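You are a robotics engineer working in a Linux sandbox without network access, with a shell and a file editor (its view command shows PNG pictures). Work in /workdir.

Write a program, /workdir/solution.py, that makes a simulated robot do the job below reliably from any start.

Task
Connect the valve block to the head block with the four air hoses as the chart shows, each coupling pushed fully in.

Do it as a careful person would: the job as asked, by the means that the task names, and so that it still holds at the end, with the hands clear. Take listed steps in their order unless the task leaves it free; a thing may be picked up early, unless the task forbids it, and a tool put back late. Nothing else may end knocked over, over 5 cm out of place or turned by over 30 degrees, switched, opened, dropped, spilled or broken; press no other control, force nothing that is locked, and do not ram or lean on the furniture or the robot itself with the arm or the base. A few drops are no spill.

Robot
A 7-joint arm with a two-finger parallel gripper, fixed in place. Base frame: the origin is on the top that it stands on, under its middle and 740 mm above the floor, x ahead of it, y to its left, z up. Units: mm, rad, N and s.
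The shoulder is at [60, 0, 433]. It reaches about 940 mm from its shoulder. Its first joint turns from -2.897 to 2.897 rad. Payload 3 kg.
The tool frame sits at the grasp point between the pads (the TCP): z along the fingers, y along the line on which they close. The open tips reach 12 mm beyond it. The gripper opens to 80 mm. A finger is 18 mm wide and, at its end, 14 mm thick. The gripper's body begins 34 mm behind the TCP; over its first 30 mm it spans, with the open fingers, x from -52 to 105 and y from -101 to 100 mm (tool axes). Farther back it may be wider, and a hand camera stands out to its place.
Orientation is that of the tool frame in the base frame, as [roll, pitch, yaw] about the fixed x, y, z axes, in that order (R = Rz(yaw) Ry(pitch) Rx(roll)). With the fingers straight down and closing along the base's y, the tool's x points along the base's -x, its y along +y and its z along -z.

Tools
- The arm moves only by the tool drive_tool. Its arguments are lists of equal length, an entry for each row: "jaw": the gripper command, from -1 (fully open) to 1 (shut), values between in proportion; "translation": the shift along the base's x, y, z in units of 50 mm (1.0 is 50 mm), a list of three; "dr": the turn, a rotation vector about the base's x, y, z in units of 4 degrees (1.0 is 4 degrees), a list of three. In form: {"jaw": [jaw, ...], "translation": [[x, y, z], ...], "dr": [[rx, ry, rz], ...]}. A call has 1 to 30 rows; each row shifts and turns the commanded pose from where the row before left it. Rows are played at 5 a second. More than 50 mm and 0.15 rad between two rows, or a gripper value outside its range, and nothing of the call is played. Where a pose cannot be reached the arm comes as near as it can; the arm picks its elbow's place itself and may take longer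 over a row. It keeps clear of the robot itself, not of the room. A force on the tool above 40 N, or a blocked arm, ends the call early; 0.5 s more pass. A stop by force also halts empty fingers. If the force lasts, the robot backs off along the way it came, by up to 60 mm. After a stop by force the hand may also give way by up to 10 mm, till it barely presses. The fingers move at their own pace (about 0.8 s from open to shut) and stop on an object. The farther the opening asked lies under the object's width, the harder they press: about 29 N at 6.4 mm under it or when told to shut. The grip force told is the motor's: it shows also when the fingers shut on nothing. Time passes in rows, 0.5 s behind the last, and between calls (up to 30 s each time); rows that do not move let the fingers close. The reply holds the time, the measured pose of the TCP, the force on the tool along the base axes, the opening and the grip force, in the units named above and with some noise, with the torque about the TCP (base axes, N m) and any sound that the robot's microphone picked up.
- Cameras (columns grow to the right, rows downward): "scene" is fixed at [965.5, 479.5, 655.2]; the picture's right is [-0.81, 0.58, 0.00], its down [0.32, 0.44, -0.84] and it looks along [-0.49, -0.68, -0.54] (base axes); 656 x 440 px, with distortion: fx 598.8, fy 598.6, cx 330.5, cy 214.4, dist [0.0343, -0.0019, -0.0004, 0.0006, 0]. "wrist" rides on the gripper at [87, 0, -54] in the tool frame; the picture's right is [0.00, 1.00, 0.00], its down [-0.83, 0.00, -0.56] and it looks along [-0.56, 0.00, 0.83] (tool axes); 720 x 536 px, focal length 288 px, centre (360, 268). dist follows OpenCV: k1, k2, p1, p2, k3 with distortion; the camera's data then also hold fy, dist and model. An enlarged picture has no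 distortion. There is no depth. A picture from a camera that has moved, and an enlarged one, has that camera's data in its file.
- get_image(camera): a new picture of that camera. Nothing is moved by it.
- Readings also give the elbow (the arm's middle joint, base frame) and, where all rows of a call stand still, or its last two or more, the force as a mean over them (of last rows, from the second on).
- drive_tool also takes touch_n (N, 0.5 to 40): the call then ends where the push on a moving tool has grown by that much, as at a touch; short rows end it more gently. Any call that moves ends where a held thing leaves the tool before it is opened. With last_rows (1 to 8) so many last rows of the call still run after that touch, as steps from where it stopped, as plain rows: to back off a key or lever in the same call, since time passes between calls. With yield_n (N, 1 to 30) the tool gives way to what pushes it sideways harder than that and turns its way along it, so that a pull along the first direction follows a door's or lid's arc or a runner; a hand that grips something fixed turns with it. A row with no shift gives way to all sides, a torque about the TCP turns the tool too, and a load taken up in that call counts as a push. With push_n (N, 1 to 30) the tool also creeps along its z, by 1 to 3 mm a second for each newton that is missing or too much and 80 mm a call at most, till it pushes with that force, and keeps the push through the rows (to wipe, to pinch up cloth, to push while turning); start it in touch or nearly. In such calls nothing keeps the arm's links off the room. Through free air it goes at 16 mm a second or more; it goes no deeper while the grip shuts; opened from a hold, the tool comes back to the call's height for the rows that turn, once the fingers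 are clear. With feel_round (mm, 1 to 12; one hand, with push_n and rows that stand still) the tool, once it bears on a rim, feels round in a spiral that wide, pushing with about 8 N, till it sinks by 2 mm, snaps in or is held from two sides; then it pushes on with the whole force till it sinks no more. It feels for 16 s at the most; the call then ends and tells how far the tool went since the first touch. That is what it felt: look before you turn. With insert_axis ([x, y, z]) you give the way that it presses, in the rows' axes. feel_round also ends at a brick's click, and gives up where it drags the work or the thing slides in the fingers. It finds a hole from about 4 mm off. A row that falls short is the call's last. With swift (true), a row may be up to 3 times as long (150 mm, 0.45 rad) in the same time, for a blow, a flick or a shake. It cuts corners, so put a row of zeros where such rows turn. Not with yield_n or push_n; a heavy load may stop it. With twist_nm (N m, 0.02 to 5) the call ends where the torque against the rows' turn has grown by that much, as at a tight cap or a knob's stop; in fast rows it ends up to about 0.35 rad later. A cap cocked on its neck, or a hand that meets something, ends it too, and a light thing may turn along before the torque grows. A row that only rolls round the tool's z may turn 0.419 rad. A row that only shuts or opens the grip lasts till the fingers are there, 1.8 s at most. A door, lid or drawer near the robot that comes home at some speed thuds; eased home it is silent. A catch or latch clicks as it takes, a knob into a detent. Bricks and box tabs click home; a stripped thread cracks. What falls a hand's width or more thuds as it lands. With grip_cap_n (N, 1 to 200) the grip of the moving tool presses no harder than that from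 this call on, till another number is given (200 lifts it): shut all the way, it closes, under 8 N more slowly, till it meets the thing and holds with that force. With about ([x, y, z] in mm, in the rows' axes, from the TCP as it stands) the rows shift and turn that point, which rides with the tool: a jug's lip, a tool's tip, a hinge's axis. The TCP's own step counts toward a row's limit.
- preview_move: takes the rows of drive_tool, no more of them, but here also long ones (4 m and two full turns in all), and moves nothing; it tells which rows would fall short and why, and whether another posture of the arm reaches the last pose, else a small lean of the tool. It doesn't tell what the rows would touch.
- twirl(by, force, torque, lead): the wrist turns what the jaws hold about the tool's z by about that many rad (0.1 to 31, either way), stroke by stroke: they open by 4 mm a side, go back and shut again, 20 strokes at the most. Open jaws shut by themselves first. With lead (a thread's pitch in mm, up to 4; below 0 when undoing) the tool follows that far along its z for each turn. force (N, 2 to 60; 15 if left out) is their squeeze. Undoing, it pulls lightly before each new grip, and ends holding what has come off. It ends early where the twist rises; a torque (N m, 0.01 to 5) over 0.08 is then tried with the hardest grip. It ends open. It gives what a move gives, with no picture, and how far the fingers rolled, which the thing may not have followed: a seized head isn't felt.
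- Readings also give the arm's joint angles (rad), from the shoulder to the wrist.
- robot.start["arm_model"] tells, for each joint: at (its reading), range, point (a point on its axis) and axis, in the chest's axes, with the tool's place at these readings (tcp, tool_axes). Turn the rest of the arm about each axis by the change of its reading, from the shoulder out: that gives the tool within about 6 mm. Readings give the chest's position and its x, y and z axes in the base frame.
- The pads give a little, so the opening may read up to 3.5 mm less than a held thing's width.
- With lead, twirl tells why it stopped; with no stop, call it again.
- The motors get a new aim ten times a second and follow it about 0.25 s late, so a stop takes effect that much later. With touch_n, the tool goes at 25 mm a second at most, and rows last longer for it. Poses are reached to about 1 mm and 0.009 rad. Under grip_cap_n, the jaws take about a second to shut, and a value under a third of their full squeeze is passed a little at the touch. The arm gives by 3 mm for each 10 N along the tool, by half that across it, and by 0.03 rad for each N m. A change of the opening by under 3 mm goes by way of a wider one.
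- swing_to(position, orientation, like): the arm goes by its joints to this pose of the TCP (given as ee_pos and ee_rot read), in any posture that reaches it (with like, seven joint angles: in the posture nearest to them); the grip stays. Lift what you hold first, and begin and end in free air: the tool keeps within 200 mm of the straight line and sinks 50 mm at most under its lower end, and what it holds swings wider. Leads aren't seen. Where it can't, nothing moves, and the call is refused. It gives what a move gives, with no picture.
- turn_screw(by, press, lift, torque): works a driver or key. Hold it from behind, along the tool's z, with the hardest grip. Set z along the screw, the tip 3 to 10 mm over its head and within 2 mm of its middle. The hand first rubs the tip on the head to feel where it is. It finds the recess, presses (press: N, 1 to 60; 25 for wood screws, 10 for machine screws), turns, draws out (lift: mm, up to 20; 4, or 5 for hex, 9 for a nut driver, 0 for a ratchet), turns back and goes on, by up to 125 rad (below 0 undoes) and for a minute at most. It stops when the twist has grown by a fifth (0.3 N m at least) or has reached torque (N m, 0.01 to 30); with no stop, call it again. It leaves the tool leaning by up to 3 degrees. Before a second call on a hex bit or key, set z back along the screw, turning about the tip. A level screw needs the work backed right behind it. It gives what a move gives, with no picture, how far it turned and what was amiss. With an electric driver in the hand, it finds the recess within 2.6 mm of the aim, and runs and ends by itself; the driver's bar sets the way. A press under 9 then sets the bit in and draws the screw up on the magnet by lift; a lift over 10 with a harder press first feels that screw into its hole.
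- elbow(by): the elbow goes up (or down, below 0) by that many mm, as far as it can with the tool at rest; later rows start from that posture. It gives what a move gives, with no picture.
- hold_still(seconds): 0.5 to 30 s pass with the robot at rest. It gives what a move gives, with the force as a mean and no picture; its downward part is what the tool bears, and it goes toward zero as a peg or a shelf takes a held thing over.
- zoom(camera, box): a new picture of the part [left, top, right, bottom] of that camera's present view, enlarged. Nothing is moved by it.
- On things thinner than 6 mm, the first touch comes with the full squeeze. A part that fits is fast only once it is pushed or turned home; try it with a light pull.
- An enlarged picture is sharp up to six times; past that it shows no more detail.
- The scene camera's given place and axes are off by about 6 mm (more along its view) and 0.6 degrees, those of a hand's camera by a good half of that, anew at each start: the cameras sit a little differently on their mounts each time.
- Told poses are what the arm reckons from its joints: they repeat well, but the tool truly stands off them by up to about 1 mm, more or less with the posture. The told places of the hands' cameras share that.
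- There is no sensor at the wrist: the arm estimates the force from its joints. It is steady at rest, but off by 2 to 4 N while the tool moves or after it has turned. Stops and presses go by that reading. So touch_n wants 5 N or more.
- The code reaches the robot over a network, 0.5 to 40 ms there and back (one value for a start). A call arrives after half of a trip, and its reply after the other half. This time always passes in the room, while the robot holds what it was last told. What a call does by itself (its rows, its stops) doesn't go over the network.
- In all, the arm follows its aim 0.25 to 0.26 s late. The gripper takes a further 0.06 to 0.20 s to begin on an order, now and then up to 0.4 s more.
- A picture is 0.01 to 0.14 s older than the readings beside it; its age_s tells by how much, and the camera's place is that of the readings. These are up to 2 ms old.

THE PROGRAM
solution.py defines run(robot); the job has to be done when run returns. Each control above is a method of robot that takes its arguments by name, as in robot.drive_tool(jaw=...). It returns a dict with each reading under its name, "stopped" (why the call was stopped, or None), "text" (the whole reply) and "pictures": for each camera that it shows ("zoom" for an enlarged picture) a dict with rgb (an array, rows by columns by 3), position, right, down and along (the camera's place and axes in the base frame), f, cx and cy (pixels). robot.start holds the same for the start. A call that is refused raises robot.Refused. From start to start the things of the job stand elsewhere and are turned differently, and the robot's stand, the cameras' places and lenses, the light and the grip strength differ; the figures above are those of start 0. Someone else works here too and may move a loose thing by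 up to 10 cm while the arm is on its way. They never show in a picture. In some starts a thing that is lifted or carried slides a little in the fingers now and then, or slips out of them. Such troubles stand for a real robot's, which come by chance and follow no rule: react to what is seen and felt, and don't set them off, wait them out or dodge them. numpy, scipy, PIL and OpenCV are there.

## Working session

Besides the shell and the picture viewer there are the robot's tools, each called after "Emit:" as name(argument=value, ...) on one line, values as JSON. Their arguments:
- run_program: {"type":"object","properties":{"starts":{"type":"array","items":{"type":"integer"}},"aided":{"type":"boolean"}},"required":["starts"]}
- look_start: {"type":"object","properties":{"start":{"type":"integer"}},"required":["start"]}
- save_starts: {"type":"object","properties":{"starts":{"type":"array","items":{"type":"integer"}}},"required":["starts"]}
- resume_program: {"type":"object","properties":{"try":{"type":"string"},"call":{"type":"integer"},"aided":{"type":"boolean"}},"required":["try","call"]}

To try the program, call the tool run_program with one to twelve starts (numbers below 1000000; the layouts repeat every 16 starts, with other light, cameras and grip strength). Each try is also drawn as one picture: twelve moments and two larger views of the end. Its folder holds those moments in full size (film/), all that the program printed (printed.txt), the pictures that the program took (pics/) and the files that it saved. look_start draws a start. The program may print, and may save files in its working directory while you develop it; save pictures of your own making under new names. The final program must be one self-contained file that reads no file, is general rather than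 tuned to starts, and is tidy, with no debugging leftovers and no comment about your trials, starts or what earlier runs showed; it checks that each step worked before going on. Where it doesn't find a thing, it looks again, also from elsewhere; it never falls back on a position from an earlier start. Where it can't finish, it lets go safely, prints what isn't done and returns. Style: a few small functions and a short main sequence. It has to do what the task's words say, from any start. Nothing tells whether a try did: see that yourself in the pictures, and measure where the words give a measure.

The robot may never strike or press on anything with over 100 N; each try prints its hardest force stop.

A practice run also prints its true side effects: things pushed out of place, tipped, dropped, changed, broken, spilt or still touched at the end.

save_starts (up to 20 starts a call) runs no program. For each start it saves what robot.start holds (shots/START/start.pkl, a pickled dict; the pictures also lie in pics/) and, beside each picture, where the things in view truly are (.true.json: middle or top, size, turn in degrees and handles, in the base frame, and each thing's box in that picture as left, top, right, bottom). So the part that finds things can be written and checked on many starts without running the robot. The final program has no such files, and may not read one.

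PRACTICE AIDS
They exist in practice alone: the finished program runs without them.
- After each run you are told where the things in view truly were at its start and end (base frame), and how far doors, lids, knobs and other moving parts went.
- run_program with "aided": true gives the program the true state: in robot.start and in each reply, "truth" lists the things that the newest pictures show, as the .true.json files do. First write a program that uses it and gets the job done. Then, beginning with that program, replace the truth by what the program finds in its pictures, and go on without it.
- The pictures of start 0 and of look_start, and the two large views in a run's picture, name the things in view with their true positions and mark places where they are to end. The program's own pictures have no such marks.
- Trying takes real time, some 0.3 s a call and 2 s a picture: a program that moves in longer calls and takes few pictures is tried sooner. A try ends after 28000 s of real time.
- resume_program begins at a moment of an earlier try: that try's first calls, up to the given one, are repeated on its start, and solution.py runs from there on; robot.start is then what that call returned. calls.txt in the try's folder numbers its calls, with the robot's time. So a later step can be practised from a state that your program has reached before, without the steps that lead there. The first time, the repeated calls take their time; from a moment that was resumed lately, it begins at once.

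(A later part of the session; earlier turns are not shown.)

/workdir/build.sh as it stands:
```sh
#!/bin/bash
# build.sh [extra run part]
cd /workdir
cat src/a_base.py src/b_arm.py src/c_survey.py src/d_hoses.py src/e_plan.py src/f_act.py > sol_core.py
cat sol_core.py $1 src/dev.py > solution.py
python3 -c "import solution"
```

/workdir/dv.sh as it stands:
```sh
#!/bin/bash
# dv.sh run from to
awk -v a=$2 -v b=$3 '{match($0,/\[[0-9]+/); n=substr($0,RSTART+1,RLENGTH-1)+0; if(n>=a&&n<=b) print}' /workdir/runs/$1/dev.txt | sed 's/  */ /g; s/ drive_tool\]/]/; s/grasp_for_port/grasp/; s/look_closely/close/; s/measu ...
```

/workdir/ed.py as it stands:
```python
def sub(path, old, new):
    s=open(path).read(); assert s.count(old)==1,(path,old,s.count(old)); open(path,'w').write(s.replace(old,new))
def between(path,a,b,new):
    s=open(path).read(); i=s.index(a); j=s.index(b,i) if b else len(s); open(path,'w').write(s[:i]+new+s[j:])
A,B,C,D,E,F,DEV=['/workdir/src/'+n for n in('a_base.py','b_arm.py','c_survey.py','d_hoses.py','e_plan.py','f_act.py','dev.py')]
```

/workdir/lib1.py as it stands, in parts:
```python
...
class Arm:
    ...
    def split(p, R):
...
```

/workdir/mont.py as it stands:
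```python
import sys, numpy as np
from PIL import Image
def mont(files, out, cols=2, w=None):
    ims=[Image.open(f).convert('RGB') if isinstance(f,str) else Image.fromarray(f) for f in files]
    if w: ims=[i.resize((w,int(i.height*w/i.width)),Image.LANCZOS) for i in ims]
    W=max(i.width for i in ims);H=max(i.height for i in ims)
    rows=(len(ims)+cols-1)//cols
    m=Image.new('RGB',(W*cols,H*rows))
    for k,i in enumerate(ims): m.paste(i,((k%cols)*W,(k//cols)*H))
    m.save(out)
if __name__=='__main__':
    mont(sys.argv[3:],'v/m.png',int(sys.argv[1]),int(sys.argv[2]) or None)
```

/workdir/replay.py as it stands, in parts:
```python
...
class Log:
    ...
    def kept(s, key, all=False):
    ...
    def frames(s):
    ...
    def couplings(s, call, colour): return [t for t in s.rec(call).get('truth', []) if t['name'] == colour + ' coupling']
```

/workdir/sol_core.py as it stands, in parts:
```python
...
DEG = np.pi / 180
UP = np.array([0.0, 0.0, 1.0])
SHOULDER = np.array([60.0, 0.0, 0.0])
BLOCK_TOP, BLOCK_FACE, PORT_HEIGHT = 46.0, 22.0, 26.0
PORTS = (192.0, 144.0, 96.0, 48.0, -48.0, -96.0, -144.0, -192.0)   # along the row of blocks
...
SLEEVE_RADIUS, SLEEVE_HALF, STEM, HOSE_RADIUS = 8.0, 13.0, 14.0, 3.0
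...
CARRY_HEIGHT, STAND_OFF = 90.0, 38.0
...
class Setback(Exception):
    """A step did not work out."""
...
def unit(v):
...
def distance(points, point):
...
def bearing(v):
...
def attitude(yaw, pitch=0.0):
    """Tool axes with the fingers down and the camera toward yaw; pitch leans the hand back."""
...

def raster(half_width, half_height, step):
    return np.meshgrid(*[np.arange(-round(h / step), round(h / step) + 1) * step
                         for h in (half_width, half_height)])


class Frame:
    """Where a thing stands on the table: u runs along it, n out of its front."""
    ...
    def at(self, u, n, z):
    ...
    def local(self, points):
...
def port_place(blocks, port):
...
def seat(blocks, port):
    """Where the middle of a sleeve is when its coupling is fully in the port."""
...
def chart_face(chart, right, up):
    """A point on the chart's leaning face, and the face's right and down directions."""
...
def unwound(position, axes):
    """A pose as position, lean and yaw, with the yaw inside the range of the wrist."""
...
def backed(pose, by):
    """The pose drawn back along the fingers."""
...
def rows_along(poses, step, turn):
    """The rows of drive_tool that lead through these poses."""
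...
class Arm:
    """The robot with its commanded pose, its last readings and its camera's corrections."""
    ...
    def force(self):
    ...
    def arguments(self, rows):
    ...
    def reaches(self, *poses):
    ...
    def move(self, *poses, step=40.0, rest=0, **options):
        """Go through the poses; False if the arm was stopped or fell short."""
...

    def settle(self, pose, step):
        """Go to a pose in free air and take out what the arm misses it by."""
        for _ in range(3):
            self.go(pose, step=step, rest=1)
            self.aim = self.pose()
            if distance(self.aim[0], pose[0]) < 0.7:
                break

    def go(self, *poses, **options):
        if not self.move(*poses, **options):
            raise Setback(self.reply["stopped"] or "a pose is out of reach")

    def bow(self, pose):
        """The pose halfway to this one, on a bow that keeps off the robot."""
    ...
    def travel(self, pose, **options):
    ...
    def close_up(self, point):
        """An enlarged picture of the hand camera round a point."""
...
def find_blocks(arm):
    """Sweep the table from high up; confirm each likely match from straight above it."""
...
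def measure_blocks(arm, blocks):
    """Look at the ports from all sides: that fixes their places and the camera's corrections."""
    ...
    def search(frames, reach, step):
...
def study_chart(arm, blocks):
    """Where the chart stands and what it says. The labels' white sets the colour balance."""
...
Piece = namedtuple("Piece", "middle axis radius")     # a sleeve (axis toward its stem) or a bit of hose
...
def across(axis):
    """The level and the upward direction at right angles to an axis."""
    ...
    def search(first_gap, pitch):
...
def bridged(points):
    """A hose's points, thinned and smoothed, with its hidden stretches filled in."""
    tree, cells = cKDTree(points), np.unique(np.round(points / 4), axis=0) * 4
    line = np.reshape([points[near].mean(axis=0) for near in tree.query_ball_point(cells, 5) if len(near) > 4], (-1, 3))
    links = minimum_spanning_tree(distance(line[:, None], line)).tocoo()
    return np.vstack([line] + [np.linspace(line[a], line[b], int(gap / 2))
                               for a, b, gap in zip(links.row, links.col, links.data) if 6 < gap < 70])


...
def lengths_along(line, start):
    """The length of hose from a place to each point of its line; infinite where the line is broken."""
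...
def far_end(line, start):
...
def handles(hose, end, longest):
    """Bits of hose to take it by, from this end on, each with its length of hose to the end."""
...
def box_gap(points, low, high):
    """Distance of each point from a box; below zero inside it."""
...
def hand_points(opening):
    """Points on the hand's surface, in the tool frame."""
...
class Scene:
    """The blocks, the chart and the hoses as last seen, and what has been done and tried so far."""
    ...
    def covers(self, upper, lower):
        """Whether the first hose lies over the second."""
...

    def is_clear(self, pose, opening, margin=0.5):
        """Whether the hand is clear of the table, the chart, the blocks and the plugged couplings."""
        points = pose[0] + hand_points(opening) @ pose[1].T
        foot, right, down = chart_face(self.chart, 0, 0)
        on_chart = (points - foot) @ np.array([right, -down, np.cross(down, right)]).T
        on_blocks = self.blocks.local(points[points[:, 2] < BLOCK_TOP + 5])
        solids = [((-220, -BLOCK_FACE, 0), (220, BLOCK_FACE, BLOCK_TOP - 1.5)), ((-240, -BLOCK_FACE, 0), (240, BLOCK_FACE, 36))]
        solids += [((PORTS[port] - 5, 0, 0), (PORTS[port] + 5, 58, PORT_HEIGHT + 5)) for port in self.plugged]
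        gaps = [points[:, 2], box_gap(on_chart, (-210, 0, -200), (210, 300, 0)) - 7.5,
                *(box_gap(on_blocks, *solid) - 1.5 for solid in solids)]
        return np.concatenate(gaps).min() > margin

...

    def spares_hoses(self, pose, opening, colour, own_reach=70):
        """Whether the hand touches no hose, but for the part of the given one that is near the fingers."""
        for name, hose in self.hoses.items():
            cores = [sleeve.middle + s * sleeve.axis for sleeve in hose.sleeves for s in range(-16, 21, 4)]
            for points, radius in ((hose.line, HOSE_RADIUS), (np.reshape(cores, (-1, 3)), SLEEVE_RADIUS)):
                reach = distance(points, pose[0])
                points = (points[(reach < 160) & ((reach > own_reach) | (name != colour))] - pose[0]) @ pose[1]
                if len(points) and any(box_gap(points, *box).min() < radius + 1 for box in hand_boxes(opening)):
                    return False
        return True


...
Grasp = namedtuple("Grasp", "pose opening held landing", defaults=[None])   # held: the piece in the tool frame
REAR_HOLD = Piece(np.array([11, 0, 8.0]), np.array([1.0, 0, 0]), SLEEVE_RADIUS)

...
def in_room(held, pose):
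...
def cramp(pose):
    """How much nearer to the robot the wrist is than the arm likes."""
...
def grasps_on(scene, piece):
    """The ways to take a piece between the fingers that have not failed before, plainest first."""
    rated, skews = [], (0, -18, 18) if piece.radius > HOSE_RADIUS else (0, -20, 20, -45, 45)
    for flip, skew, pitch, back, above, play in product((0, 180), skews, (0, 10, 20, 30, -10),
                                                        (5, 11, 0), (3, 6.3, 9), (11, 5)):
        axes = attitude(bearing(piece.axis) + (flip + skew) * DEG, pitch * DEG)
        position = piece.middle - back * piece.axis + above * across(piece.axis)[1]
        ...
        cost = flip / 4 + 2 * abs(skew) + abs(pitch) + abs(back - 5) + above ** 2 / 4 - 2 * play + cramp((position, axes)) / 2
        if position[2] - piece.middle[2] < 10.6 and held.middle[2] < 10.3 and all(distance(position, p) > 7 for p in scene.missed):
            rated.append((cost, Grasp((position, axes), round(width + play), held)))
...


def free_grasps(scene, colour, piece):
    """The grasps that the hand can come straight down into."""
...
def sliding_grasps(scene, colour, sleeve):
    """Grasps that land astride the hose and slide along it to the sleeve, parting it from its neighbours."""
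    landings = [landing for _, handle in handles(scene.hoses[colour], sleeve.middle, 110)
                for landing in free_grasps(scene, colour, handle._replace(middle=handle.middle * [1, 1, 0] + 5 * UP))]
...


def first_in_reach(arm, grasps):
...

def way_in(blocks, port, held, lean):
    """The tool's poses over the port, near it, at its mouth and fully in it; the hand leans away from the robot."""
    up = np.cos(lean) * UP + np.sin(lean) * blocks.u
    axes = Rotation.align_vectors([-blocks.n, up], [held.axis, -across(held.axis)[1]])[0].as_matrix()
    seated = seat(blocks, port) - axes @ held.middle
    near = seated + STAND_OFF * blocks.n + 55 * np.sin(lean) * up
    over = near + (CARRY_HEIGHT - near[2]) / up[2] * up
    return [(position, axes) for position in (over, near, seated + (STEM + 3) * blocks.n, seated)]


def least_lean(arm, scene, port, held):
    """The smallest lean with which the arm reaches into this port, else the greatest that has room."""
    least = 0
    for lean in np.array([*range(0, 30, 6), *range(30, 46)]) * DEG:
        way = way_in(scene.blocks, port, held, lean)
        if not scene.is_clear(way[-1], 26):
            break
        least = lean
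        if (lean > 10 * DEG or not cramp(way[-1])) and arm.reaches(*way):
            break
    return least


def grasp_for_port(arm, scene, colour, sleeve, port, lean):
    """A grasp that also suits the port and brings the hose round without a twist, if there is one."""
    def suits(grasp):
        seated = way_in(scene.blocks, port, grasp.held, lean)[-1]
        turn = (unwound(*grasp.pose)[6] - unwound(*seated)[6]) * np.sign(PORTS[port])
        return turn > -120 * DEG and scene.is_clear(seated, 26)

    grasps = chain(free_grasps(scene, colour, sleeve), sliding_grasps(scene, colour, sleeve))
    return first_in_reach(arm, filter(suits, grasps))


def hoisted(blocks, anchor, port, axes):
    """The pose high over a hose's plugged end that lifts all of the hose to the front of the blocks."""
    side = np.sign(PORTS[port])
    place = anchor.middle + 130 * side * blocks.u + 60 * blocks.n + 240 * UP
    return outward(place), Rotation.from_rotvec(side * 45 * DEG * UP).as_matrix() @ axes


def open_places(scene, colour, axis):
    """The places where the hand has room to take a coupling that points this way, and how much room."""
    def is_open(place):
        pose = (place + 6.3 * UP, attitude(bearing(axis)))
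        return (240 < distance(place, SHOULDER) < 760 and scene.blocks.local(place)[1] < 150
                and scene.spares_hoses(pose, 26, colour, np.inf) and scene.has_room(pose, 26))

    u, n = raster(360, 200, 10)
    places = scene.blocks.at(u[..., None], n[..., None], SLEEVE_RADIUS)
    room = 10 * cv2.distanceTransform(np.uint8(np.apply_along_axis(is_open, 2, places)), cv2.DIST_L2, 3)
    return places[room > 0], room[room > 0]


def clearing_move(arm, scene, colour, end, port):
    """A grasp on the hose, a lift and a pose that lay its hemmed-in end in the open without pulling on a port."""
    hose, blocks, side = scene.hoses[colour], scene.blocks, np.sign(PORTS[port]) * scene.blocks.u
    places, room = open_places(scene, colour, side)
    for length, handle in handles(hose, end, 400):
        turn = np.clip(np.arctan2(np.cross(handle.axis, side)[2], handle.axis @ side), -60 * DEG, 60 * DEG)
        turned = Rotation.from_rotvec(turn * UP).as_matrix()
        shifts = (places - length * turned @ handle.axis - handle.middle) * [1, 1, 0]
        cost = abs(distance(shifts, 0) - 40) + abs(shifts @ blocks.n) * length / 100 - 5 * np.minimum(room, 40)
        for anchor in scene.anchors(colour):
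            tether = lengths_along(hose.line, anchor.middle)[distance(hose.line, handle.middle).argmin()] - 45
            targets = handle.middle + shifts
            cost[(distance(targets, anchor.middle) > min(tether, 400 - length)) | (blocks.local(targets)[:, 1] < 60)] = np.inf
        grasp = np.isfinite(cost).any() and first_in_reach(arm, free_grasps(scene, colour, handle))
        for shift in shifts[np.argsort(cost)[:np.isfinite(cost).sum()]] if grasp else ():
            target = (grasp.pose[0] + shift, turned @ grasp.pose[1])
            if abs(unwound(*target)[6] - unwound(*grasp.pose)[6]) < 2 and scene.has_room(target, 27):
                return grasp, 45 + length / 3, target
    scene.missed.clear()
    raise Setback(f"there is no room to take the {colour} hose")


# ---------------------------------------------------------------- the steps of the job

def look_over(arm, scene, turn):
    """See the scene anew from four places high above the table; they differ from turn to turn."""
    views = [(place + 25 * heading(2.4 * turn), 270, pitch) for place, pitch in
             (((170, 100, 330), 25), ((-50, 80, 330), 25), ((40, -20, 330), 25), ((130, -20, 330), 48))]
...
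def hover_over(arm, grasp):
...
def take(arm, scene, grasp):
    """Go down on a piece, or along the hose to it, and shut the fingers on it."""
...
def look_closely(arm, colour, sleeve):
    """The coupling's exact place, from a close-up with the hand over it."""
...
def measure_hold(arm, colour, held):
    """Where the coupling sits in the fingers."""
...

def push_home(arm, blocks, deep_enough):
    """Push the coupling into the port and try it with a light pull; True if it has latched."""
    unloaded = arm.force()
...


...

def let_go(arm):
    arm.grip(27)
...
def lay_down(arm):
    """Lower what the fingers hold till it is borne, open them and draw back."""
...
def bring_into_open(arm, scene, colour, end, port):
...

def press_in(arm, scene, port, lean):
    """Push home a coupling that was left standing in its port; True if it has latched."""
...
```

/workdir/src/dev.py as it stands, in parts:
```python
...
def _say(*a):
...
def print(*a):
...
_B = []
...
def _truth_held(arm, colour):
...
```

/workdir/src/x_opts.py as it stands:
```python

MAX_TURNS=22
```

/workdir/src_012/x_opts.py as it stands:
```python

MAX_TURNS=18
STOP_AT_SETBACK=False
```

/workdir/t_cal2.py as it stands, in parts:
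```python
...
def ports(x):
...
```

View /workdir/v/m.png

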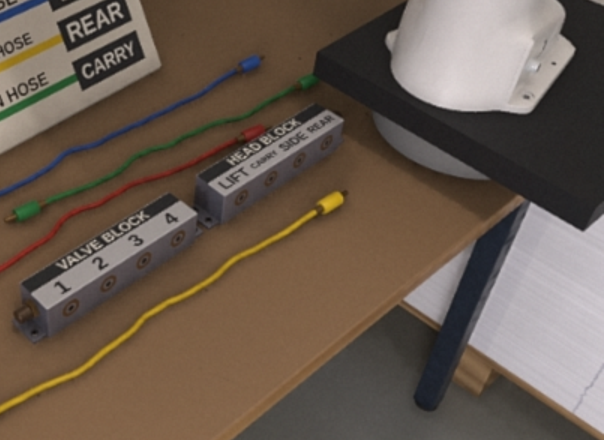

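```bash
cd /workdir && cat > /tmp/e4.py <<'EOF'
import sys; sys.path.insert(0,'/workdir')
from ed import *
sub(D,"    links = minimum_spanning_tree","""    heights = np.array([np.median(points[near, 2]) for near in tree.query_ball_point(line, 30)])
    line[:, 2] = np.where(heights < 10, HOSE_RADIUS, heights)
    links = minimum_spanning_tree""")
between(E,'    def is_clear(','    def spares_hoses','''    def is_clear(self, pose, opening=26, margin=0, more_ports=()):
        """Whether the hand is clear of the table, the chart, the blocks and the plugged couplings."""
        points = pose[0] + hand_points(opening) @ pose[1].T
        foot, right, down = chart_face(self.chart, 0, 0)
        on_chart = (points - foot) @ np.array([right, -down, np.cross(down, right)]).T
        on_blocks = self.blocks.local(points[points[:, 2] < BLOCK_TOP + 5])
        solids = [((-220, -BLOCK_FACE, 0), (220, BLOCK_FACE, BLOCK_TOP - 1)), ((-240, -BLOCK_FACE, 0), (240, BLOCK_FACE, 36))]
        solids += [((PORTS[port] - 7, 0, 0), (PORTS[port] + 7, 60, PORT_HEIGHT + 7)) for port in (*self.plugged, *more_ports)]
        gaps = [points[:, 2], box_gap(on_chart, (-210, 0, -200), (210, 300, 0)) - 8,
                *(box_gap(on_blocks, *solid) - margin for solid in solids)]
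        return np.concatenate(gaps).min() > 0

    def has_room(self, pose, opening):
        """Whether the hand is clear on its way down to this pose, and of the robot's plate too."""
        points = pose[0] + hand_points(opening) @ pose[1].T
        return (box_gap(points, (-200, -130, 70), (150, 130, 100)).min() > 5
                and self.is_clear(pose, opening, 1.5) and self.is_clear(backed(pose, 30), opening, 1.5))

''')
sub(E,"REAR_HOLD = Piece(np.array([11, 0, 8.0]), np.array([1.0, 0, 0]), SLEEVE_RADIUS)","REAR_HOLD = Piece(np.array([11.8, 0, 10.8]), unit(np.array([1, 0, 0.123])), SLEEVE_RADIUS)   # leaves most room to lean")
sub(E,"""(0, 10, 20, 30, -10),
                                                        (5, 11, 0), (3, 6.3, 9), (11, 5)):""","""(0, 7, 18, 30, -10),
                                                        (5, 13, 0), (3, 6.3, 9.3), (11, 5)):""")
sub(E,"position[2] - piece.middle[2] < 10.6 and held.middle[2] < 10.3 and","position[2] - piece.middle[2] < 10.6 and")
sub(E,"sleeve.middle, 110)","sleeve.middle, 140)")
between(E,'def way_in(','def hoisted','''def way_in(blocks, port, held, lean):
    """The tool's poses over the port, near it, at its mouth and fully in it.

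    The hand leans away from the robot; where it leans far, the coupling slants a little that way too.
    """
    up = np.cos(lean) * UP + np.sin(lean) * blocks.u
    out = unit(blocks.n + np.clip(lean - 33 * DEG, 0, max(0, held.axis[2])) * up)
    axes = Rotation.align_vectors([-out, up], [held.axis, -across(held.axis)[1]], [1e6, 1])[0].as_matrix()
    seated = port_place(blocks, port) + SLEEVE_HALF * out - axes @ held.middle
    near = seated + STAND_OFF * out + 55 * np.sin(lean) * up
    over = near + (CARRY_HEIGHT - near[2]) / up[2] * up
    return [(position, axes) for position in (over, near, seated + (STEM + 3) * out, seated)]


def least_lean(arm, scene, port, held):
    """The smallest lean with which the arm reaches into this port, else the greatest that has room."""
    least = 0
    for lean in np.array([*range(0, 36, 6), *range(35, 46)]) * DEG:
        way = way_in(scene.blocks, port, held, lean)
        if scene.is_clear(way[-1]):
            least = lean
            if (lean > 10 * DEG or not cramp(way[-1])) and arm.reaches(*[(p - 3 * scene.blocks.u, axes) for p, axes in way]):
                break
    return least


def grasp_for_port(arm, scene, colour, sleeve, port, lean):
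    """A grasp that also suits the port and brings the hose round without a twist, if there is one."""
    def suits(grasp):
        (middle, axis, _), seated = grasp.held, way_in(scene.blocks, port, grasp.held, lean)[-1]
        if (unwound(*grasp.pose)[6] - unwound(*seated)[6]) * np.sign(PORTS[port]) < -120 * DEG:
            return False
        if lean > 30 * DEG:
            return distance(middle, REAR_HOLD.middle) < 1.2 and distance(axis, REAR_HOLD.axis) < 0.09
        return middle[2] < 10.3 and scene.is_clear(seated, margin=1.5)

    grasps = chain(free_grasps(scene, colour, sleeve), sliding_grasps(scene, colour, sleeve))
    return first_in_reach(arm, filter(suits, grasps))


''')
between(E,'def open_places(',None,'''def open_places(scene, colour, axis):
    """The places where the hand has room to take a coupling that points this way, and how much room."""
    def is_open(place):
        pose = (place + 6.3 * UP, attitude(bearing(axis)))
        return (270 < distance(place, SHOULDER) < 760 and scene.blocks.local(place)[1] < 150
                and scene.spares_hoses(pose, 26, colour, np.inf) and scene.has_room(pose, 26))

    u, n = raster(360, 200, 10)
    places = scene.blocks.at(u[..., None], n[..., None], SLEEVE_RADIUS)
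    room = 10 * cv2.distanceTransform(np.uint8(np.apply_along_axis(is_open, 2, places)), cv2.DIST_L2, 3)
    return places[room > 0], room[room > 0]


def clearing_move(arm, scene, colour, end, port):
    """A grasp on the hose, a lift and a pose that lay its hemmed-in end in the open.

    A hose that is plugged in at its other end is laid across the blocks, or it would spring off the table.
    """
    hose, blocks, anchors = scene.hoses[colour], scene.blocks, scene.anchors(colour)
    way = unit(np.sign(PORTS[port]) * blocks.u - 0.7 * len(anchors) * blocks.n)
    places, room = open_places(scene, colour, way)
    for length, handle in handles(hose, end, 400):
        turn = np.clip(np.arctan2(np.cross(handle.axis, way)[2], handle.axis @ way), -70 * DEG, 70 * DEG)
        turned = Rotation.from_rotvec(turn * UP).as_matrix()
        shifts = (places - length * turned @ handle.axis - handle.middle) * [1, 1, 0]
        cost = abs(distance(shifts, 0) - 40) + abs(shifts @ blocks.n) * length / 100 - 5 * np.minimum(room, 30)
        for anchor in anchors:
            tether = min(lengths_along(hose.line, anchor.middle)[distance(hose.line, handle.middle).argmin()], 480 - length)
            taut = distance(handle.middle + shifts, anchor.middle + 70 * blocks.n) > tether - 115
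            cost[taut | (blocks.local(places)[:, 1] > 0)] = np.inf
        grasp = np.isfinite(cost).any() and first_in_reach(arm, free_grasps(scene, colour, handle))
        for shift in shifts[np.argsort(cost)[:np.isfinite(cost).sum()]] if grasp else ():
            target = (grasp.pose[0] + shift, turned @ grasp.pose[1])
            if abs(unwound(*target)[6] - unwound(*grasp.pose)[6]) < 2 and scene.has_room(target, 27):
                return grasp, 45 + length / 3, target
    scene.missed.clear()
    raise Setback(f"there is no room to take the {colour} hose")


''')
between(F,'def push_home(','def let_go','''def push_home(arm, mouth, seated):
    """Push the coupling into the port and try it with a light pull; True if it has latched."""
    unloaded, out = arm.force(), unit(mouth[0] - seated[0])
    arm.move(arm.aim, rest=2, push_n=18, feel_round=4, insert_axis=(-out).tolist())
    home = arm.aim = arm.pose()
    fully_in = "snap" in arm.reply["text"] or (home[0] - seated[0]) @ out < 1
    for pull in (4, 2, 2):
        arm.shift(pull * out, step=2, rest=2)
        if (arm.pose()[0] - home[0]) @ out < 3.5 and (unloaded - arm.force()) @ out > 5.5:
            arm.move((home[0] - 1.5 * out, home[1]))
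            return fully_in
    return False


def plug_in(arm, scene, colour, held, port):
    """Bring the held coupling before the port, measure how it is held and push it home."""
    lean = least_lean(arm, scene, port, held)
    over, near, mouth, seated = way_in(scene.blocks, port, held, lean)
    for anchor in scene.anchors(colour):
        arm.go(hoisted(scene.blocks, anchor, port, over[1]), step=25, touch_n=15)
    arm.travel(over, step=25)
    arm.go(near, step=6, rest=1, touch_n=16)
    for _ in range(3):
        held = measure_hold(arm, colour, held)
        _, near, mouth, seated = way_in(scene.blocks, port, held, lean and least_lean(arm, scene, port, held))
        if not scene.is_clear(seated):
            break
        arm.settle(mouth, 8)
        if push_home(arm, mouth, seated):
            return
        arm.go(mouth, near, step=6, rest=1, touch_n=16)
    raise Setback(f"the {colour} coupling did not latch")


def put_back(arm, grasp):
    """Carry a coupling back to where it was taken, unless something holds it."""
    if arm.reply["grip_width"] > 3 and arm.move(backed(arm.aim, max(0, CARRY_HEIGHT - arm.aim[0][2])), touch_n=10):
        above = backed(grasp.pose, 75)
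        arm.move(arm.bow(above), above, step=25)


''')
between(F,'def press_in(',None,'''def press_in(arm, scene, colour, port, lean):
    """Push home a coupling that was left standing in its port."""
    *_, mouth, seated = way_in(scene.blocks, port, REAR_HOLD, lean)
    take(arm, scene, Grasp(seated, 27, REAR_HOLD))
    if not push_home(arm, mouth, seated):
        raise Setback(f"the {colour} coupling did not latch")


def connect(arm, scene, colour, ports, leans, tries):
    """Plug a loose coupling of this hose into one of the ports, or first move it to where the hand can take it."""
    hose, blocks = scene.hoses[colour], scene.blocks
    if not len(hose.line):
        raise Setback(f"the {colour} hose is not in sight")
    if not hose.sleeves:
        start = next((anchor.middle for anchor in scene.anchors(colour)), SHOULDER)
        return bring_into_open(arm, scene, colour, far_end(hose.line, start), ports[0])
    sleeves = sorted(hose.sleeves, key=lambda sleeve: (sleeve.middle[2] < BLOCK_TOP, sleeve.middle @ blocks.u))
    sleeve = sleeves[tries // 4 % len(sleeves)]
    port = max(ports, key=lambda port: PORTS[port] * blocks.local(sleeve.middle + 200 * sleeve.axis)[0])
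    if distance(sleeve.middle, seat(blocks, port) + 3 * blocks.n) < 10:
        press_in(arm, scene, colour, port, leans[port])
    else:
        grasp = grasp_for_port(arm, scene, colour, sleeve, port, leans[port])
        if grasp:
            hover_over(arm, grasp)
            sleeve = look_closely(arm, colour, sleeve)
            grasp = grasp_for_port(arm, scene, colour, sleeve, port, leans[port])
        if not grasp:
            return bring_into_open(arm, scene, colour, sleeve.middle, port)
        take(arm, scene, grasp)
        try:
            arm.go(backed(grasp.pose, 55), step=15)
            plug_in(arm, scene, colour, grasp.held, port)
        except Setback:
            put_back(arm, grasp)
            raise
    scene.plugged[port] = colour
    let_go(arm)


def next_hose(scene, todo, leans, tries):
    """Finish a begun hose; else take the uppermost, foremost one that leaves the hand room at the other ports."""
    def urgency(colour):
        line = scene.blocks.local(scene.hoses[colour].line)
        later = [way_in(scene.blocks, ports[-1], REAR_HOLD, leans[ports[-1]])[-1] for ports in todo.values() if ports != todo[colour]]
        return (-(tries[colour] // 8), len(todo[colour]) == 1,
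                all(scene.is_clear(pose, more_ports=todo[colour]) == scene.is_clear(pose) for pose in later),
                not any(scene.covers(other, colour) for other in todo),
                max(leans[todo[colour][-1]], 15 * DEG), line[:, 1].sum() / (len(line) + 1))

    return max(todo, key=urgency)


def run(robot):
    arm = Arm(robot)
    try:
        blocks = measure_blocks(arm, find_blocks(arm))
        chart, plan = study_chart(arm, blocks)
    except Setback as setback:
        print("No hose is connected:", setback)
        return
    scene, todo, tries = Scene(blocks, chart), plan, Counter()
    leans = [least_lean(arm, scene, port, REAR_HOLD) for port in range(len(PORTS))]
    for turn in range(MAX_TURNS + 1):
        try:
            look_over(arm, scene, turn)
            todo = {colour: free for colour, ports in plan.items() if (free := [p for p in ports if p not in scene.plugged])}
            if not todo or turn == MAX_TURNS:
                break
            colour = next_hose(scene, todo, leans, tries)
            tries[colour] += 1
            connect(arm, scene, colour, todo[colour], leans, tries[colour] - 1)
        except Setback as setback:
            print("Trying again:", setback)
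            lay_down(arm)
    print(f"Not connected: {', '.join(todo)}." if todo else "All four hoses are connected.")
''')
between(B,'    def settle(','    def go(','''    def settle(self, pose, step):
        """Go to a pose in free air and take out what the arm misses it by, as far as it can."""
        for _ in range(3):
            self.move(pose, step=step, rest=1)
            self.aim = self.pose()
            miss = distance(self.aim[0], pose[0])
            if self.reply["stopped"] or miss > 8:
                raise Setback(self.reply["stopped"] or "a pose is out of reach")
            if miss < 0.7:
                break

''')
EOF
python3 /tmp/e4.py; echo -e "\nMAX_TURNS=2" > src/x_opts.py; ./build.sh src/x_opts.py
```

```text
(no output)
```

Emit:
run_program(starts=[13], aided=true)

```text
start 13: the program ran to its end; ended at 112 s after 115 calls; force stops 0; side effects: yellow hose a on the floor; yellow hose b on the floor; picture: runs/019_start13/film.png
truly, at the start (base frame, mm): red hose middle [490.0, -168.0, 4.0]; red coupling middle [758.0, -160.0, 8.0], turned 94.0 degrees; red coupling middle [223.0, -146.0, 8.0], turned 80.0 degrees; blue hose middle [355.0, -258.0, 4.0]; blue coupling middle [589.0, -265.0, 8.0], turned 88.0 degrees; blue coupling middle [121.0, -249.0, 8.0], turned 88.0 degrees; yellow hose middle [495.0, -18.0, 4.0]; yellow coupling middle [743.0, -30.0, 8.0], turned 87.0 degrees; yellow coupling middle [246.0, -6.0, 8.0], turned 87.0 degrees; green hose middle [304.0, -197.0, 4.0]; green coupling middle [517.0, -218.0, 8.0], turned 84.0 degrees; green coupling middle [91.0, -173.0, 8.0], turned 85.0 degrees; hose chart middle [423.0, -418.0, 133.0], turned -179.0 degrees
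truly, at the end (base frame, mm): red hose middle [490.0, -168.0, 4.0]; red coupling middle [758.0, -160.0, 8.0], turned 94.0 degrees; red coupling middle [223.0, -146.0, 8.0], turned 80.0 degrees; blue hose middle [355.0, -258.0, 4.0]; blue coupling middle [589.0, -265.0, 8.0], turned 88.0 degrees; blue coupling middle [121.0, -249.0, 8.0], turned 88.0 degrees; yellow hose middle [260.0, 128.0, -736.0]; yellow coupling middle [173.0, -105.0, -732.0], turned -22.0 degrees; yellow coupling middle [342.0, 364.0, -732.0], turned -18.0 degrees; green hose middle [304.0, -197.0, 4.0]; green coupling middle [517.0, -218.0, 8.0], turned 84.0 degrees; green coupling middle [91.0, -173.0, 8.0], turned 85.0 degrees; hose chart middle [423.0, -418.0, 133.0], turned -179.0 degrees
[89] Trying again: a pose is out of reach
[103] Trying again: the yellow hose is not in sight
[115] Not connected: red, blue, yellow, green.
```

```bash
cd /workdir && ./dv.sh 019_start13 20 200 160
```

```text
[24] least_lean: 4 6
[25] least_lean: 5 12
[27] least_lean: 6 18
[38] least_lean: 7 41
[48] over: r -156,-58,10 h168 p4, 381,-73,8 h3 p-0 | y -135,81,8 h177 p0, 365,57,8 h0 p0 | g 135,-130,8 h354 p0, -290,-85,8 h174 p0 | b 209,-179,8 h357 p0, -260
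[49] grasp: yellow 7 [11.1 10.7] 7.0 open 34
[54] close: -133,81,8 h177 p-0 q0.82 err [0.2 -0.6 0.3] 0 tilt 90
[55] grasp: yellow 7 [11.1 10.8] 7.1 open 34
[72] least_lean: 7 41
[75] hold: [13.7 11.7] 8.0 q0.97 truth [14.9 0.7 11.4] tilt 86
[86] least_lean: 7 41
 [87] REACH: row 5 (row 5: the arm would meet the robot's body; short by 7.0 mm and 0.0 rad)
[89] PRINT Trying again: a pose is out of reach
 [90] stopped in row 13: touch
 [92] heard: thud, thud
[103] over: r -157,-58,10 h171 p0, 381,-73,8 h3 p-0 | y | g 136,-130,9 h354 p0, -291,-85,8 h174 p0 | b -259,-161,9 h177 p0, 209,-177,9 h357 p0 chart [40. -236.]
[103] PRINT Trying again: the yellow hose is not in sight
[115] over: r 380,-73,8 h3 p-0, -157,-58,9 h168 p4 | y | g 136,-130,8 h354 p0, -291,-85,8 h174 p0 | b -260,-162,9 h177 p4, 209,-178,8 h357 p0 chart [40. -236.]
[115] PRINT Not connected: red, blue, yellow, green.
```

```bash
cd /workdir && python3 calls.py 019_start13 73 75;  python3 calls.py 019_start13 87 94; ls runs/019_start13/film; python3 - <<'EOF'
from PIL import Image; import glob,numpy as np
from mont import mont
f=sorted(glob.glob('/workdir/runs/019_start13/film/*.png'))
mont([np.array(Image.open(x).convert('RGB')) for x in f[6:10]],'v/m.png',4,420)
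EOF
```

```text
73 drive 12  68.7 [243.0, -3.7, 90.9] [-90. -41.  -0.] F [-3.2, -0.3, 1.6] w 14.4 
74 drive 7 {'touch_n': 16} 70.7 [222.1, -4.2, 66.2] [-90. -41.  -0.] F [-0.9, -0.1, -0.8] w 14.4 
75 zoom
87 drive 7  73.8 [206.4, -15.2, 47.9] [-90. -41.  -0.] F [1.7, 0.7, 1.0] w 14.4 
88 drive 2 {'touch_n': 10} 76.0 [233.4, -15.2, 80.3] [-90. -41.  -0.] F [-0.7, -0.4, -3.5] w 14.4 
89 drive 12  79.0 [269.2, -5.0, 92.4] [-164.   -0.    7.] F [-0.8, -0.2, -3.6] w 14.4 
90 drive 13 {'touch_n': 8} 82.9 [268.8, -5.3, 18.3] [-165.   -0.    7.] F [2.0, 0.2, 3.2] w 14.4 
91 drive 1  84.3 [268.7, -5.3, 18.3] [-165.   -0.    7.] F [2.01, -0.41, 1.28] w 27.4 
92 drive 4  85.7 [276.9, -3.1, 89.8] [-165.   -0.    7.] F [1.1, -1.3, 0.0] w 27.4 
93 drive 6  87.6 [360.0, -4.1, 170.1] [-165.    0.    7.] F [0.6, 1.0, 0.8] w 27.4 
94 swing 0 {'position': [531.5265134198685, 29.4623979620811, 330.0], 'like': [0.062401890541902656, 0.3, 0.0, 2.1, 0.0, 1.0, -1.507410768432906], 'orientation': [3.1415926535897927, -0.43633231299858255, -1.5717799946149849]} 90.6 [531.2, 29.6, 329.8] [-90.  -0.  25.] F [0.4, -1.2, 2.6] w 27.4 
00_0s.png
01_11s.png
02_21s.png
03_37s.png
04_50s.png
05_56s.png
06_69s.png
07_74s.png
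08_84s.png
09_96s.png
10_102s.png
11_112s.png
```

View /workdir/v/m.png

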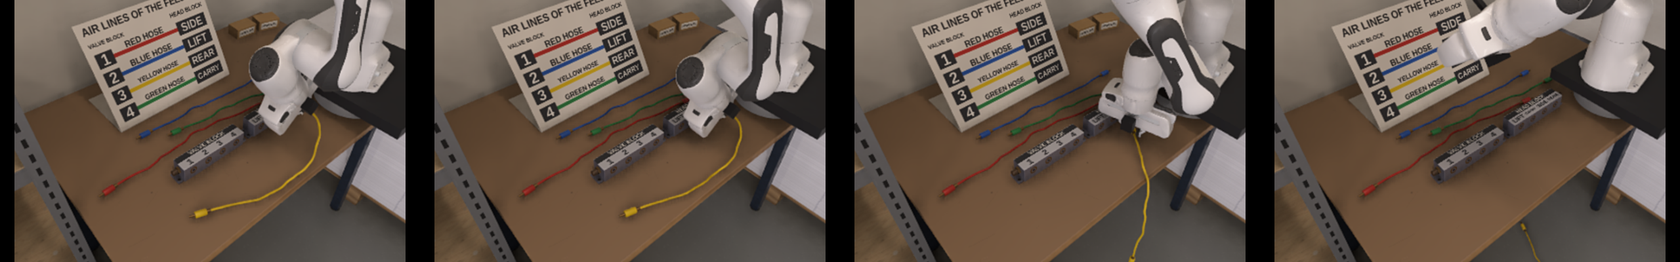

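```bash
cd /workdir && cat > tail.py <<'EOF'
import sys
from sol_core import *
from replay import Log
for a in sys.argv[1:]:
    run,col,lo,hi=a.split(':'); L=Log(run); b=L.frames()[0]; o=[]; last=None
    for k in L.calls:
        if int(lo)<=k<=int(hi):
            t=' '.join(','.join('%d'%x for x in b.local(np.array(t['centre']))) for t in L.couplings(k,col))
            if t!=last: o.append(f'[{k}] {t}')
            last=t
    print(run,' '.join(o))
EOF
python3 tail.py 019_start13:yellow:45:80 012_start5:yellow:33:66 012_start7:yellow:33:65 012_start11:yellow:33:90 013_start8:red:33:130; python3 - <<'EOF'
from PIL import Image; import glob,numpy as np
from mont import mont
f=sorted(glob.glob('/workdir/runs/019_start13/film/*.png'))
mont([np.array(Image.open(x).convert('RGB')) for x in f[5:8]],'v/m.png',3,560)
EOF
python3 calls.py 019_start13 58 61
```

```text
019_start13 [45] 363,57,8 -133,81,8 [75] 245,123,8 -165,68,58
012_start5 [34] 218,45,8 -261,162,8 [50] 201,77,8 -192,72,23 [59] 197,83,8 -192,35,26
012_start7 [34] 301,37,8 -192,98,8 [49] 203,104,8 -191,75,22 [59] 200,108,8 -191,35,26
012_start11 [34] 292,24,8 -202,75,8 [69] 204,91,8 -192,71,26 [78] 200,96,8 -192,36,26
013_start8 [33] 335,19,8 -175,51,8 [53] 368,14,8 -146,102,8 [77] 368,14,8 -150,114,8 [97] 280,64,8 -144,70,26 [108] 279,65,8 -145,34,26 [130] 191,71,26 -145,34,26
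58 drive 2  60.4 [266.9, -5.7, 72.0] [-165.    0.    7.] F [-0.5, -1.0, -0.8] w 34.1 
59 drive 10 {'touch_n': 12} 63.1 [259.2, -7.5, 18.2] [-165.   -0.    7.] F [-0.5, 0.4, 0.6] w 34.1 
60 drive 1  64.2 [259.3, -7.5, 18.3] [-165.   -0.    7.] F [-0.16, 0.57, 0.7] w 14.4 
61 drive 4  65.6 [266.2, -5.7, 72.1] [-165.   -0.    7.] F [-1.3, 0.4, -0.1] w 14.4 
```

```bash
cd /workdir && cat > /tmp/e5.py <<'EOF'
import sys; sys.path.insert(0,'/workdir')
from ed import *
sub(A,'def raster(','''def turned(axes, angle):
    return Rotation.from_rotvec(angle * UP).as_matrix() @ axes


def angle_between(a, b):
    return (bearing(b) - bearing(a) + np.pi) % (2 * np.pi) - np.pi


def raster(''')
sub(E,"Rotation.from_rotvec(side * 45 * DEG * UP).as_matrix() @ axes","turned(axes, side * 45 * DEG)")
sub(E,"scene.blocks.local(place)[1] < 150","scene.blocks.local(place)[1] < 115")
between(E,"    for length, handle in handles(hose, end, 400):","    scene.missed.clear()",'''    for length, handle in handles(hose, end, 400):
        grasp = first_in_reach(arm, free_grasps(scene, colour, handle))
        if not grasp:
            continue
        axis = in_room(grasp.held, grasp.pose).axis
        turn = np.clip(angle_between(axis, way), -90 * DEG, 90 * DEG)
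        shifts = (places - length * turned(axis, turn) - handle.middle) * [1, 1, 0]
        cost = abs(distance(shifts, 0) - 40) + abs(shifts @ blocks.n) * length / 100 - 5 * np.minimum(room, 30)
        for anchor in anchors:
            tether = min(lengths_along(hose.line, anchor.middle)[distance(hose.line, handle.middle).argmin()], 480 - length)
            taut = distance(handle.middle + shifts, anchor.middle + 70 * blocks.n) > tether - 115
            cost[taut | (blocks.local(places)[:, 1] > 0)] = np.inf
        for shift in shifts[np.argsort(cost)[:np.isfinite(cost).sum()]]:
            target = (grasp.pose[0] + shift, turned(grasp.pose[1], turn))
            if abs(unwound(*target)[6] - unwound(*grasp.pose)[6]) < 2 and scene.has_room(target, 27):
                return grasp, 35 + length / 3, target
''')
sub(E,"seated + (STEM + 3) * out","seated + (STEM + 3 - 2 * np.sin(lean)) * out")
sub(F,"""        _, near, mouth, seated = way_in(scene.blocks, port, held, lean and least_lean(arm, scene, port, held))
""","""        lean = lean and least_lean(arm, scene, port, held)
        _, near, mouth, seated = way_in(scene.blocks, port, held, lean)
""")
sub(F,"""        arm.settle(mouth, 8)
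        if push_home(arm, mouth, seated):
            return
        arm.go(mouth, near, step=6, rest=1, touch_n=16)
""","""        beside = backed(mouth, 30 * np.sin(lean))
        arm.go(beside, step=8)
        arm.settle(mouth, 5)
        mouth = arm.aim
        if push_home(arm, mouth, seated):
            return
        arm.move(backed(mouth, np.sin(lean)), step=6, touch_n=16)
        arm.go(beside, near, step=6, rest=1, touch_n=16)
""")
between(F,'def put_back(','def let_go','''def put_back(arm, scene, colour, grasp, port):
    """Carry a coupling back to where it was taken; a loose hose is made to trail away from the table's edge."""
    if arm.reply["grip_width"] > 3 and arm.move(backed(arm.aim, max(0, CARRY_HEIGHT - arm.aim[0][2])), touch_n=10):
        position, axes = backed(grasp.pose, 60)
        if not scene.anchors(colour):
            axes = turned(axes, angle_between(axes @ grasp.held.axis, position - scene.blocks.at(-PORTS[port], 0, 0)))
        arm.move(arm.bow((position, axes)), (position, axes), step=25)


''')
sub(F,"put_back(arm, grasp)\n","put_back(arm, scene, colour, grasp, port)\n")
EOF
python3 /tmp/e5.py; ./build.sh src/x_opts.py
```

```text
(no output)
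```

Emit:
run_program(starts=[13], aided=true)

```text
start 13: the program ran to its end; ended at 110 s after 114 calls; force stops 0; side effects: yellow hose a on the floor; yellow hose b on the floor; picture: runs/020_start13/film.png
truly, at the start (base frame, mm): red hose middle [490.0, -168.0, 4.0]; red coupling middle [758.0, -160.0, 8.0], turned 94.0 degrees; red coupling middle [223.0, -146.0, 8.0], turned 80.0 degrees; blue hose middle [355.0, -258.0, 4.0]; blue coupling middle [589.0, -265.0, 8.0], turned 88.0 degrees; blue coupling middle [121.0, -249.0, 8.0], turned 88.0 degrees; yellow hose middle [495.0, -18.0, 4.0]; yellow coupling middle [743.0, -30.0, 8.0], turned 87.0 degrees; yellow coupling middle [246.0, -6.0, 8.0], turned 87.0 degrees; green hose middle [304.0, -197.0, 4.0]; green coupling middle [517.0, -218.0, 8.0], turned 84.0 degrees; green coupling middle [91.0, -173.0, 8.0], turned 85.0 degrees; hose chart middle [423.0, -418.0, 133.0], turned -179.0 degrees
truly, at the end (base frame, mm): red hose middle [490.0, -168.0, 4.0]; red coupling middle [758.0, -160.0, 8.0], turned 94.0 degrees; red coupling middle [223.0, -146.0, 8.0], turned 80.0 degrees; blue hose middle [355.0, -258.0, 4.0]; blue coupling middle [589.0, -265.0, 8.0], turned 88.0 degrees; blue coupling middle [121.0, -249.0, 8.0], turned 88.0 degrees; yellow hose middle [513.0, 163.0, -736.0]; yellow coupling middle [463.0, 407.0, -732.0], turned 9.0 degrees; green hose middle [304.0, -197.0, 4.0]; green coupling middle [517.0, -218.0, 8.0], turned 84.0 degrees; green coupling middle [91.0, -173.0, 8.0], turned 85.0 degrees; hose chart middle [423.0, -418.0, 133.0], turned -179.0 degrees
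[88] Trying again: a pose is out of reach
[102] Trying again: the yellow hose is not in sight
[114] Not connected: red, blue, yellow, green.
```

```bash
cd /workdir && ./dv.sh 020_start13 50 200 160 | grep -v over:
```

```text
[54] close: -133,81,9 h177 p-0 q0.82 err [0.1 -0.4 0.5] 0 tilt 90
[55] grasp: yellow 7 [11.1 10.8] 7.1 open 34
[70] least_lean: 7 41
[73] hold: [15.6 10.7] 7.2 q0.98 truth [16.5 0.5 11.1] tilt 87
[84] least_lean: 7 41
 [86] REACH: row 3 (row 3: the arm would meet the robot's body; short by 4.0 mm and 0.0 rad)
[88] PRINT Trying again: a pose is out of reach
 [89] stopped in row 11: touch
 [93 swing_to] heard: thud, thud, thud, thud
[102] PRINT Trying again: the yellow hose is not in sight
[114] PRINT Not connected: red, blue, yellow, green.
```

```bash
cd /workdir && python3 calls.py 020_start13 71 73;  python3 calls.py 020_start13 85 89; cat > mkres.py <<'EOF'
# mkres.py RUN : writes src/x_state.py with a function restore(robot) -> arm, scene
import sys
from replay import Log
L=Log(sys.argv[1]); f=lambda v:[round(float(x),5) for x in v]
open('src/x_state.py','w').write(f'''
import re
def restore(robot, opening):
    robot.start = robot.get_image(camera="wrist")
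    arm = Arm(robot); arm.opening = opening
    arm.mount, arm.gains = np.array({f(L.kept('cal')[1])}), np.array({f(L.kept('gains'))})
    scene = Scene(Frame(*{f(L.kept('cal')[0])}), Frame(*{f(L.kept('chart'))})); _B.insert(0, scene.blocks)
    return arm, scene
''')
EOF
python3 mkres.py 020_start13; cat > src/x_probe.py <<'EOF'
def run(robot):
    arm, scene = restore(robot, 0); blocks = scene.blocks
    held = measure_hold(arm, 'yellow', REAR_HOLD)
    def margin(q,R,over=15):
        rows = rows_along([arm.aim,(q+40*blocks.u,R),(q-over*blocks.u,R)],150,.6)
        t = robot.preview_move(**arm.arguments(rows))['text']
        m = re.search(r'short by ([\d.]+) mm and ([\d.]+)', t)
        return f'{over-float(m[1]):.0f}'+('' if float(m[2])==0 else f'/{m[2]}') if m else f'>{over}'
    for lean in (41,42):
        way = way_in(blocks, 7, held, lean*DEG)
        _say(lean, [margin(*p) for p in way], margin(*backed(way[2],20)), [p[0].round(1) for p in way[2:]], [(p[0]+hand_points(15)@p[1].T)[:,2].min().round(1) for p in way[2:]])
    way = way_in(blocks, 7, held, 41*DEG); mouth=way[2]
    arm.move((mouth[0]+15*blocks.u, mouth[1]), step=8)
    arm.move(mouth, step=1)
    _say(arm.pose()[0], arm.reply['joint angles'], arm.reply['text'][-200:])
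    robot.hold_still(seconds=0.5)
    robot.zoom(camera='scene', box=[380,130,620,290])
EOF
./build.sh "src/x_state.py src/x_probe.py"
```

```text
71 drive 12  65.2 [244.1, -3.3, 89.8] [-90. -41.  -0.] F [-1.5, 0.1, -0.5] w 14.4 
72 drive 7 {'touch_n': 16} 67.2 [223.7, -3.5, 66.0] [-90. -41.  -0.] F [0.2, -2.0, -0.2] w 14.4 
73 zoom
85 drive 4  70.0 [210.7, -20.7, 51.2] [-90. -41.  -0.] F [-2.1, -1.5, 0.5] w 14.4 
86 drive 5  71.2 [203.8, -20.4, 42.7] [-90. -41.  -0.] F [-1.4, -2.0, 1.4] w 14.4 
87 drive 2 {'touch_n': 10} 73.6 [234.2, -20.9, 78.3] [-90. -41.  -0.] F [1.4, 0.7, -0.7] w 14.4 
88 drive 16  77.3 [266.3, -5.8, 77.4] [165.  -0.   7.] F [2.7, 3.0, -2.1] w 14.4 
89 drive 11 {'touch_n': 8} 80.6 [267.1, -5.4, 17.0] [165.  -0.   7.] F [-0.3, -1.5, -0.6] w 14.4 
```

Emit:
resume_program(try="020_start13", call=73, aided=true)

```text
start 13: the program crashed; ended at 67 s after 1 calls; force stops 0; side effects: yellow hose b is still touched; picture: runs/021_start13/film.png
truly, at the start (base frame, mm): red hose middle [490.0, -168.0, 4.0]; red coupling middle [758.0, -160.0, 8.0], turned 94.0 degrees; red coupling middle [223.0, -146.0, 8.0], turned 80.0 degrees; blue hose middle [355.0, -258.0, 4.0]; blue coupling middle [589.0, -265.0, 8.0], turned 88.0 degrees; blue coupling middle [121.0, -249.0, 8.0], turned 88.0 degrees; yellow hose middle [495.0, -18.0, 4.0]; yellow coupling middle [743.0, -30.0, 8.0], turned 87.0 degrees; yellow coupling middle [246.0, -6.0, 8.0], turned 87.0 degrees; green hose middle [304.0, -197.0, 4.0]; green coupling middle [517.0, -218.0, 8.0], turned 84.0 degrees; green coupling middle [91.0, -173.0, 8.0], turned 85.0 degrees; hose chart middle [423.0, -418.0, 133.0], turned -179.0 degrees
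truly, at the end (base frame, mm): red hose middle [490.0, -168.0, 4.0]; red coupling middle [758.0, -160.0, 8.0], turned 94.0 degrees; red coupling middle [223.0, -146.0, 8.0], turned 80.0 degrees; blue hose middle [355.0, -258.0, 4.0]; blue coupling middle [589.0, -265.0, 8.0], turned 88.0 degrees; yellow hose middle [391.0, 76.0, 19.0]; yellow coupling middle [625.0, 33.0, 8.0], turned 71.0 degrees; yellow coupling middle [216.0, -20.0, 58.0], turned 175.0 degrees; green hose middle [304.0, -197.0, 4.0]; green coupling middle [517.0, -218.0, 8.0], turned 84.0 degrees
Traceback (most recent call last):
  File "solution.py", line 1078, in run
    _run(ROBOT)
    ~~~~^^^^^^^
  File "solution.py", line 1028, in run
    arm, scene = restore(robot, 0); blocks = scene.blocks
                 ~~~~~~~^^^^^^^^^^
  File "solution.py", line 1023, in restore
    arm = Arm(robot); arm.opening = opening
  File "solution.py", line 188, in __init__
    self.aim = self.pose()
               ~~~~~~~~~^^
  File "solution.py", line 193, in pose
    return np.array(self.reply["ee_pos"]), Rotation.from_euler("xyz", self.reply["ee_rot"]).as_matrix()
                    ~~~~~~~~~~^^^^^^^^^^
KeyError: 'ee_pos'
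```

```bash
cd /workdir && cat runs/021*/dev.txt
```

```text
cat: 'runs/021*/dev.txt': No such file or directory
```

```bash
cd /workdir && sed -i 's/robot.start = robot.get_image(camera="wrist")/robot.start = {**robot.hold_still(seconds=0.5), "pictures": robot.get_image(camera="wrist")["pictures"]}/; s/robot.start = {\(.*\)}$/robot.start = {{\1}}/' mkres.py && python3 mkres.py 020_start13; cat > src/x_probe.py <<'EOF'
def run(robot):
    arm, scene = restore(robot, 0); blocks = scene.blocks
    held = measure_hold(arm, 'yellow', REAR_HOLD)
    way = way_in(blocks, 7, held, 41*DEG); mouth=way[2]
    _say([p[0].round(1) for p in way[2:]], [(p[0]+hand_points(15)@p[1].T)[:,2].min().round(1) for p in way[2:]])
    arm.move((mouth[0]+15*blocks.u, mouth[1]), step=8)
    arm.move(mouth, step=2, rest=1)
    _say(arm.pose()[0], arm.reply['joint angles'])
    arm.close_up(port_place(blocks,7))
    _say(push_home(arm, arm.aim, way[3]))
    arm.close_up(port_place(blocks,7)); _say(_truth_held(arm,'yellow'))
EOF
./build.sh "src/x_state.py src/x_probe.py"
```

```text
(no output)
```

Emit:
resume_program(try="020_start13", call=73, aided=true)

```text
start 13: the program ran to its end; ended at 81 s after 11 calls; force stops 1, the hardest at 40 N; side effects: yellow hose b is still touched; picture: runs/022_start13/film.png
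truly, at the start (base frame, mm): red hose middle [490.0, -168.0, 4.0]; red coupling middle [758.0, -160.0, 8.0], turned 94.0 degrees; red coupling middle [223.0, -146.0, 8.0], turned 80.0 degrees; blue hose middle [355.0, -258.0, 4.0]; blue coupling middle [589.0, -265.0, 8.0], turned 88.0 degrees; blue coupling middle [121.0, -249.0, 8.0], turned 88.0 degrees; yellow hose middle [495.0, -18.0, 4.0]; yellow coupling middle [743.0, -30.0, 8.0], turned 87.0 degrees; yellow coupling middle [246.0, -6.0, 8.0], turned 87.0 degrees; green hose middle [304.0, -197.0, 4.0]; green coupling middle [517.0, -218.0, 8.0], turned 84.0 degrees; green coupling middle [91.0, -173.0, 8.0], turned 85.0 degrees; hose chart middle [423.0, -418.0, 133.0], turned -179.0 degrees
truly, at the end (base frame, mm): red hose middle [490.0, -168.0, 4.0]; red coupling middle [758.0, -160.0, 8.0], turned 94.0 degrees; red coupling middle [223.0, -146.0, 8.0], turned 80.0 degrees; blue hose middle [355.0, -258.0, 4.0]; blue coupling middle [589.0, -265.0, 8.0], turned 88.0 degrees; yellow hose middle [370.0, 67.0, 11.0]; yellow coupling middle [608.0, 43.0, 8.0], turned 75.0 degrees; yellow coupling middle [192.0, -41.0, 28.0], turned 175.0 degrees; green hose middle [304.0, -197.0, 4.0]; green coupling middle [517.0, -218.0, 8.0], turned 84.0 degrees; hose chart middle [423.0, -418.0, 133.0], turned -179.0 degrees
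```

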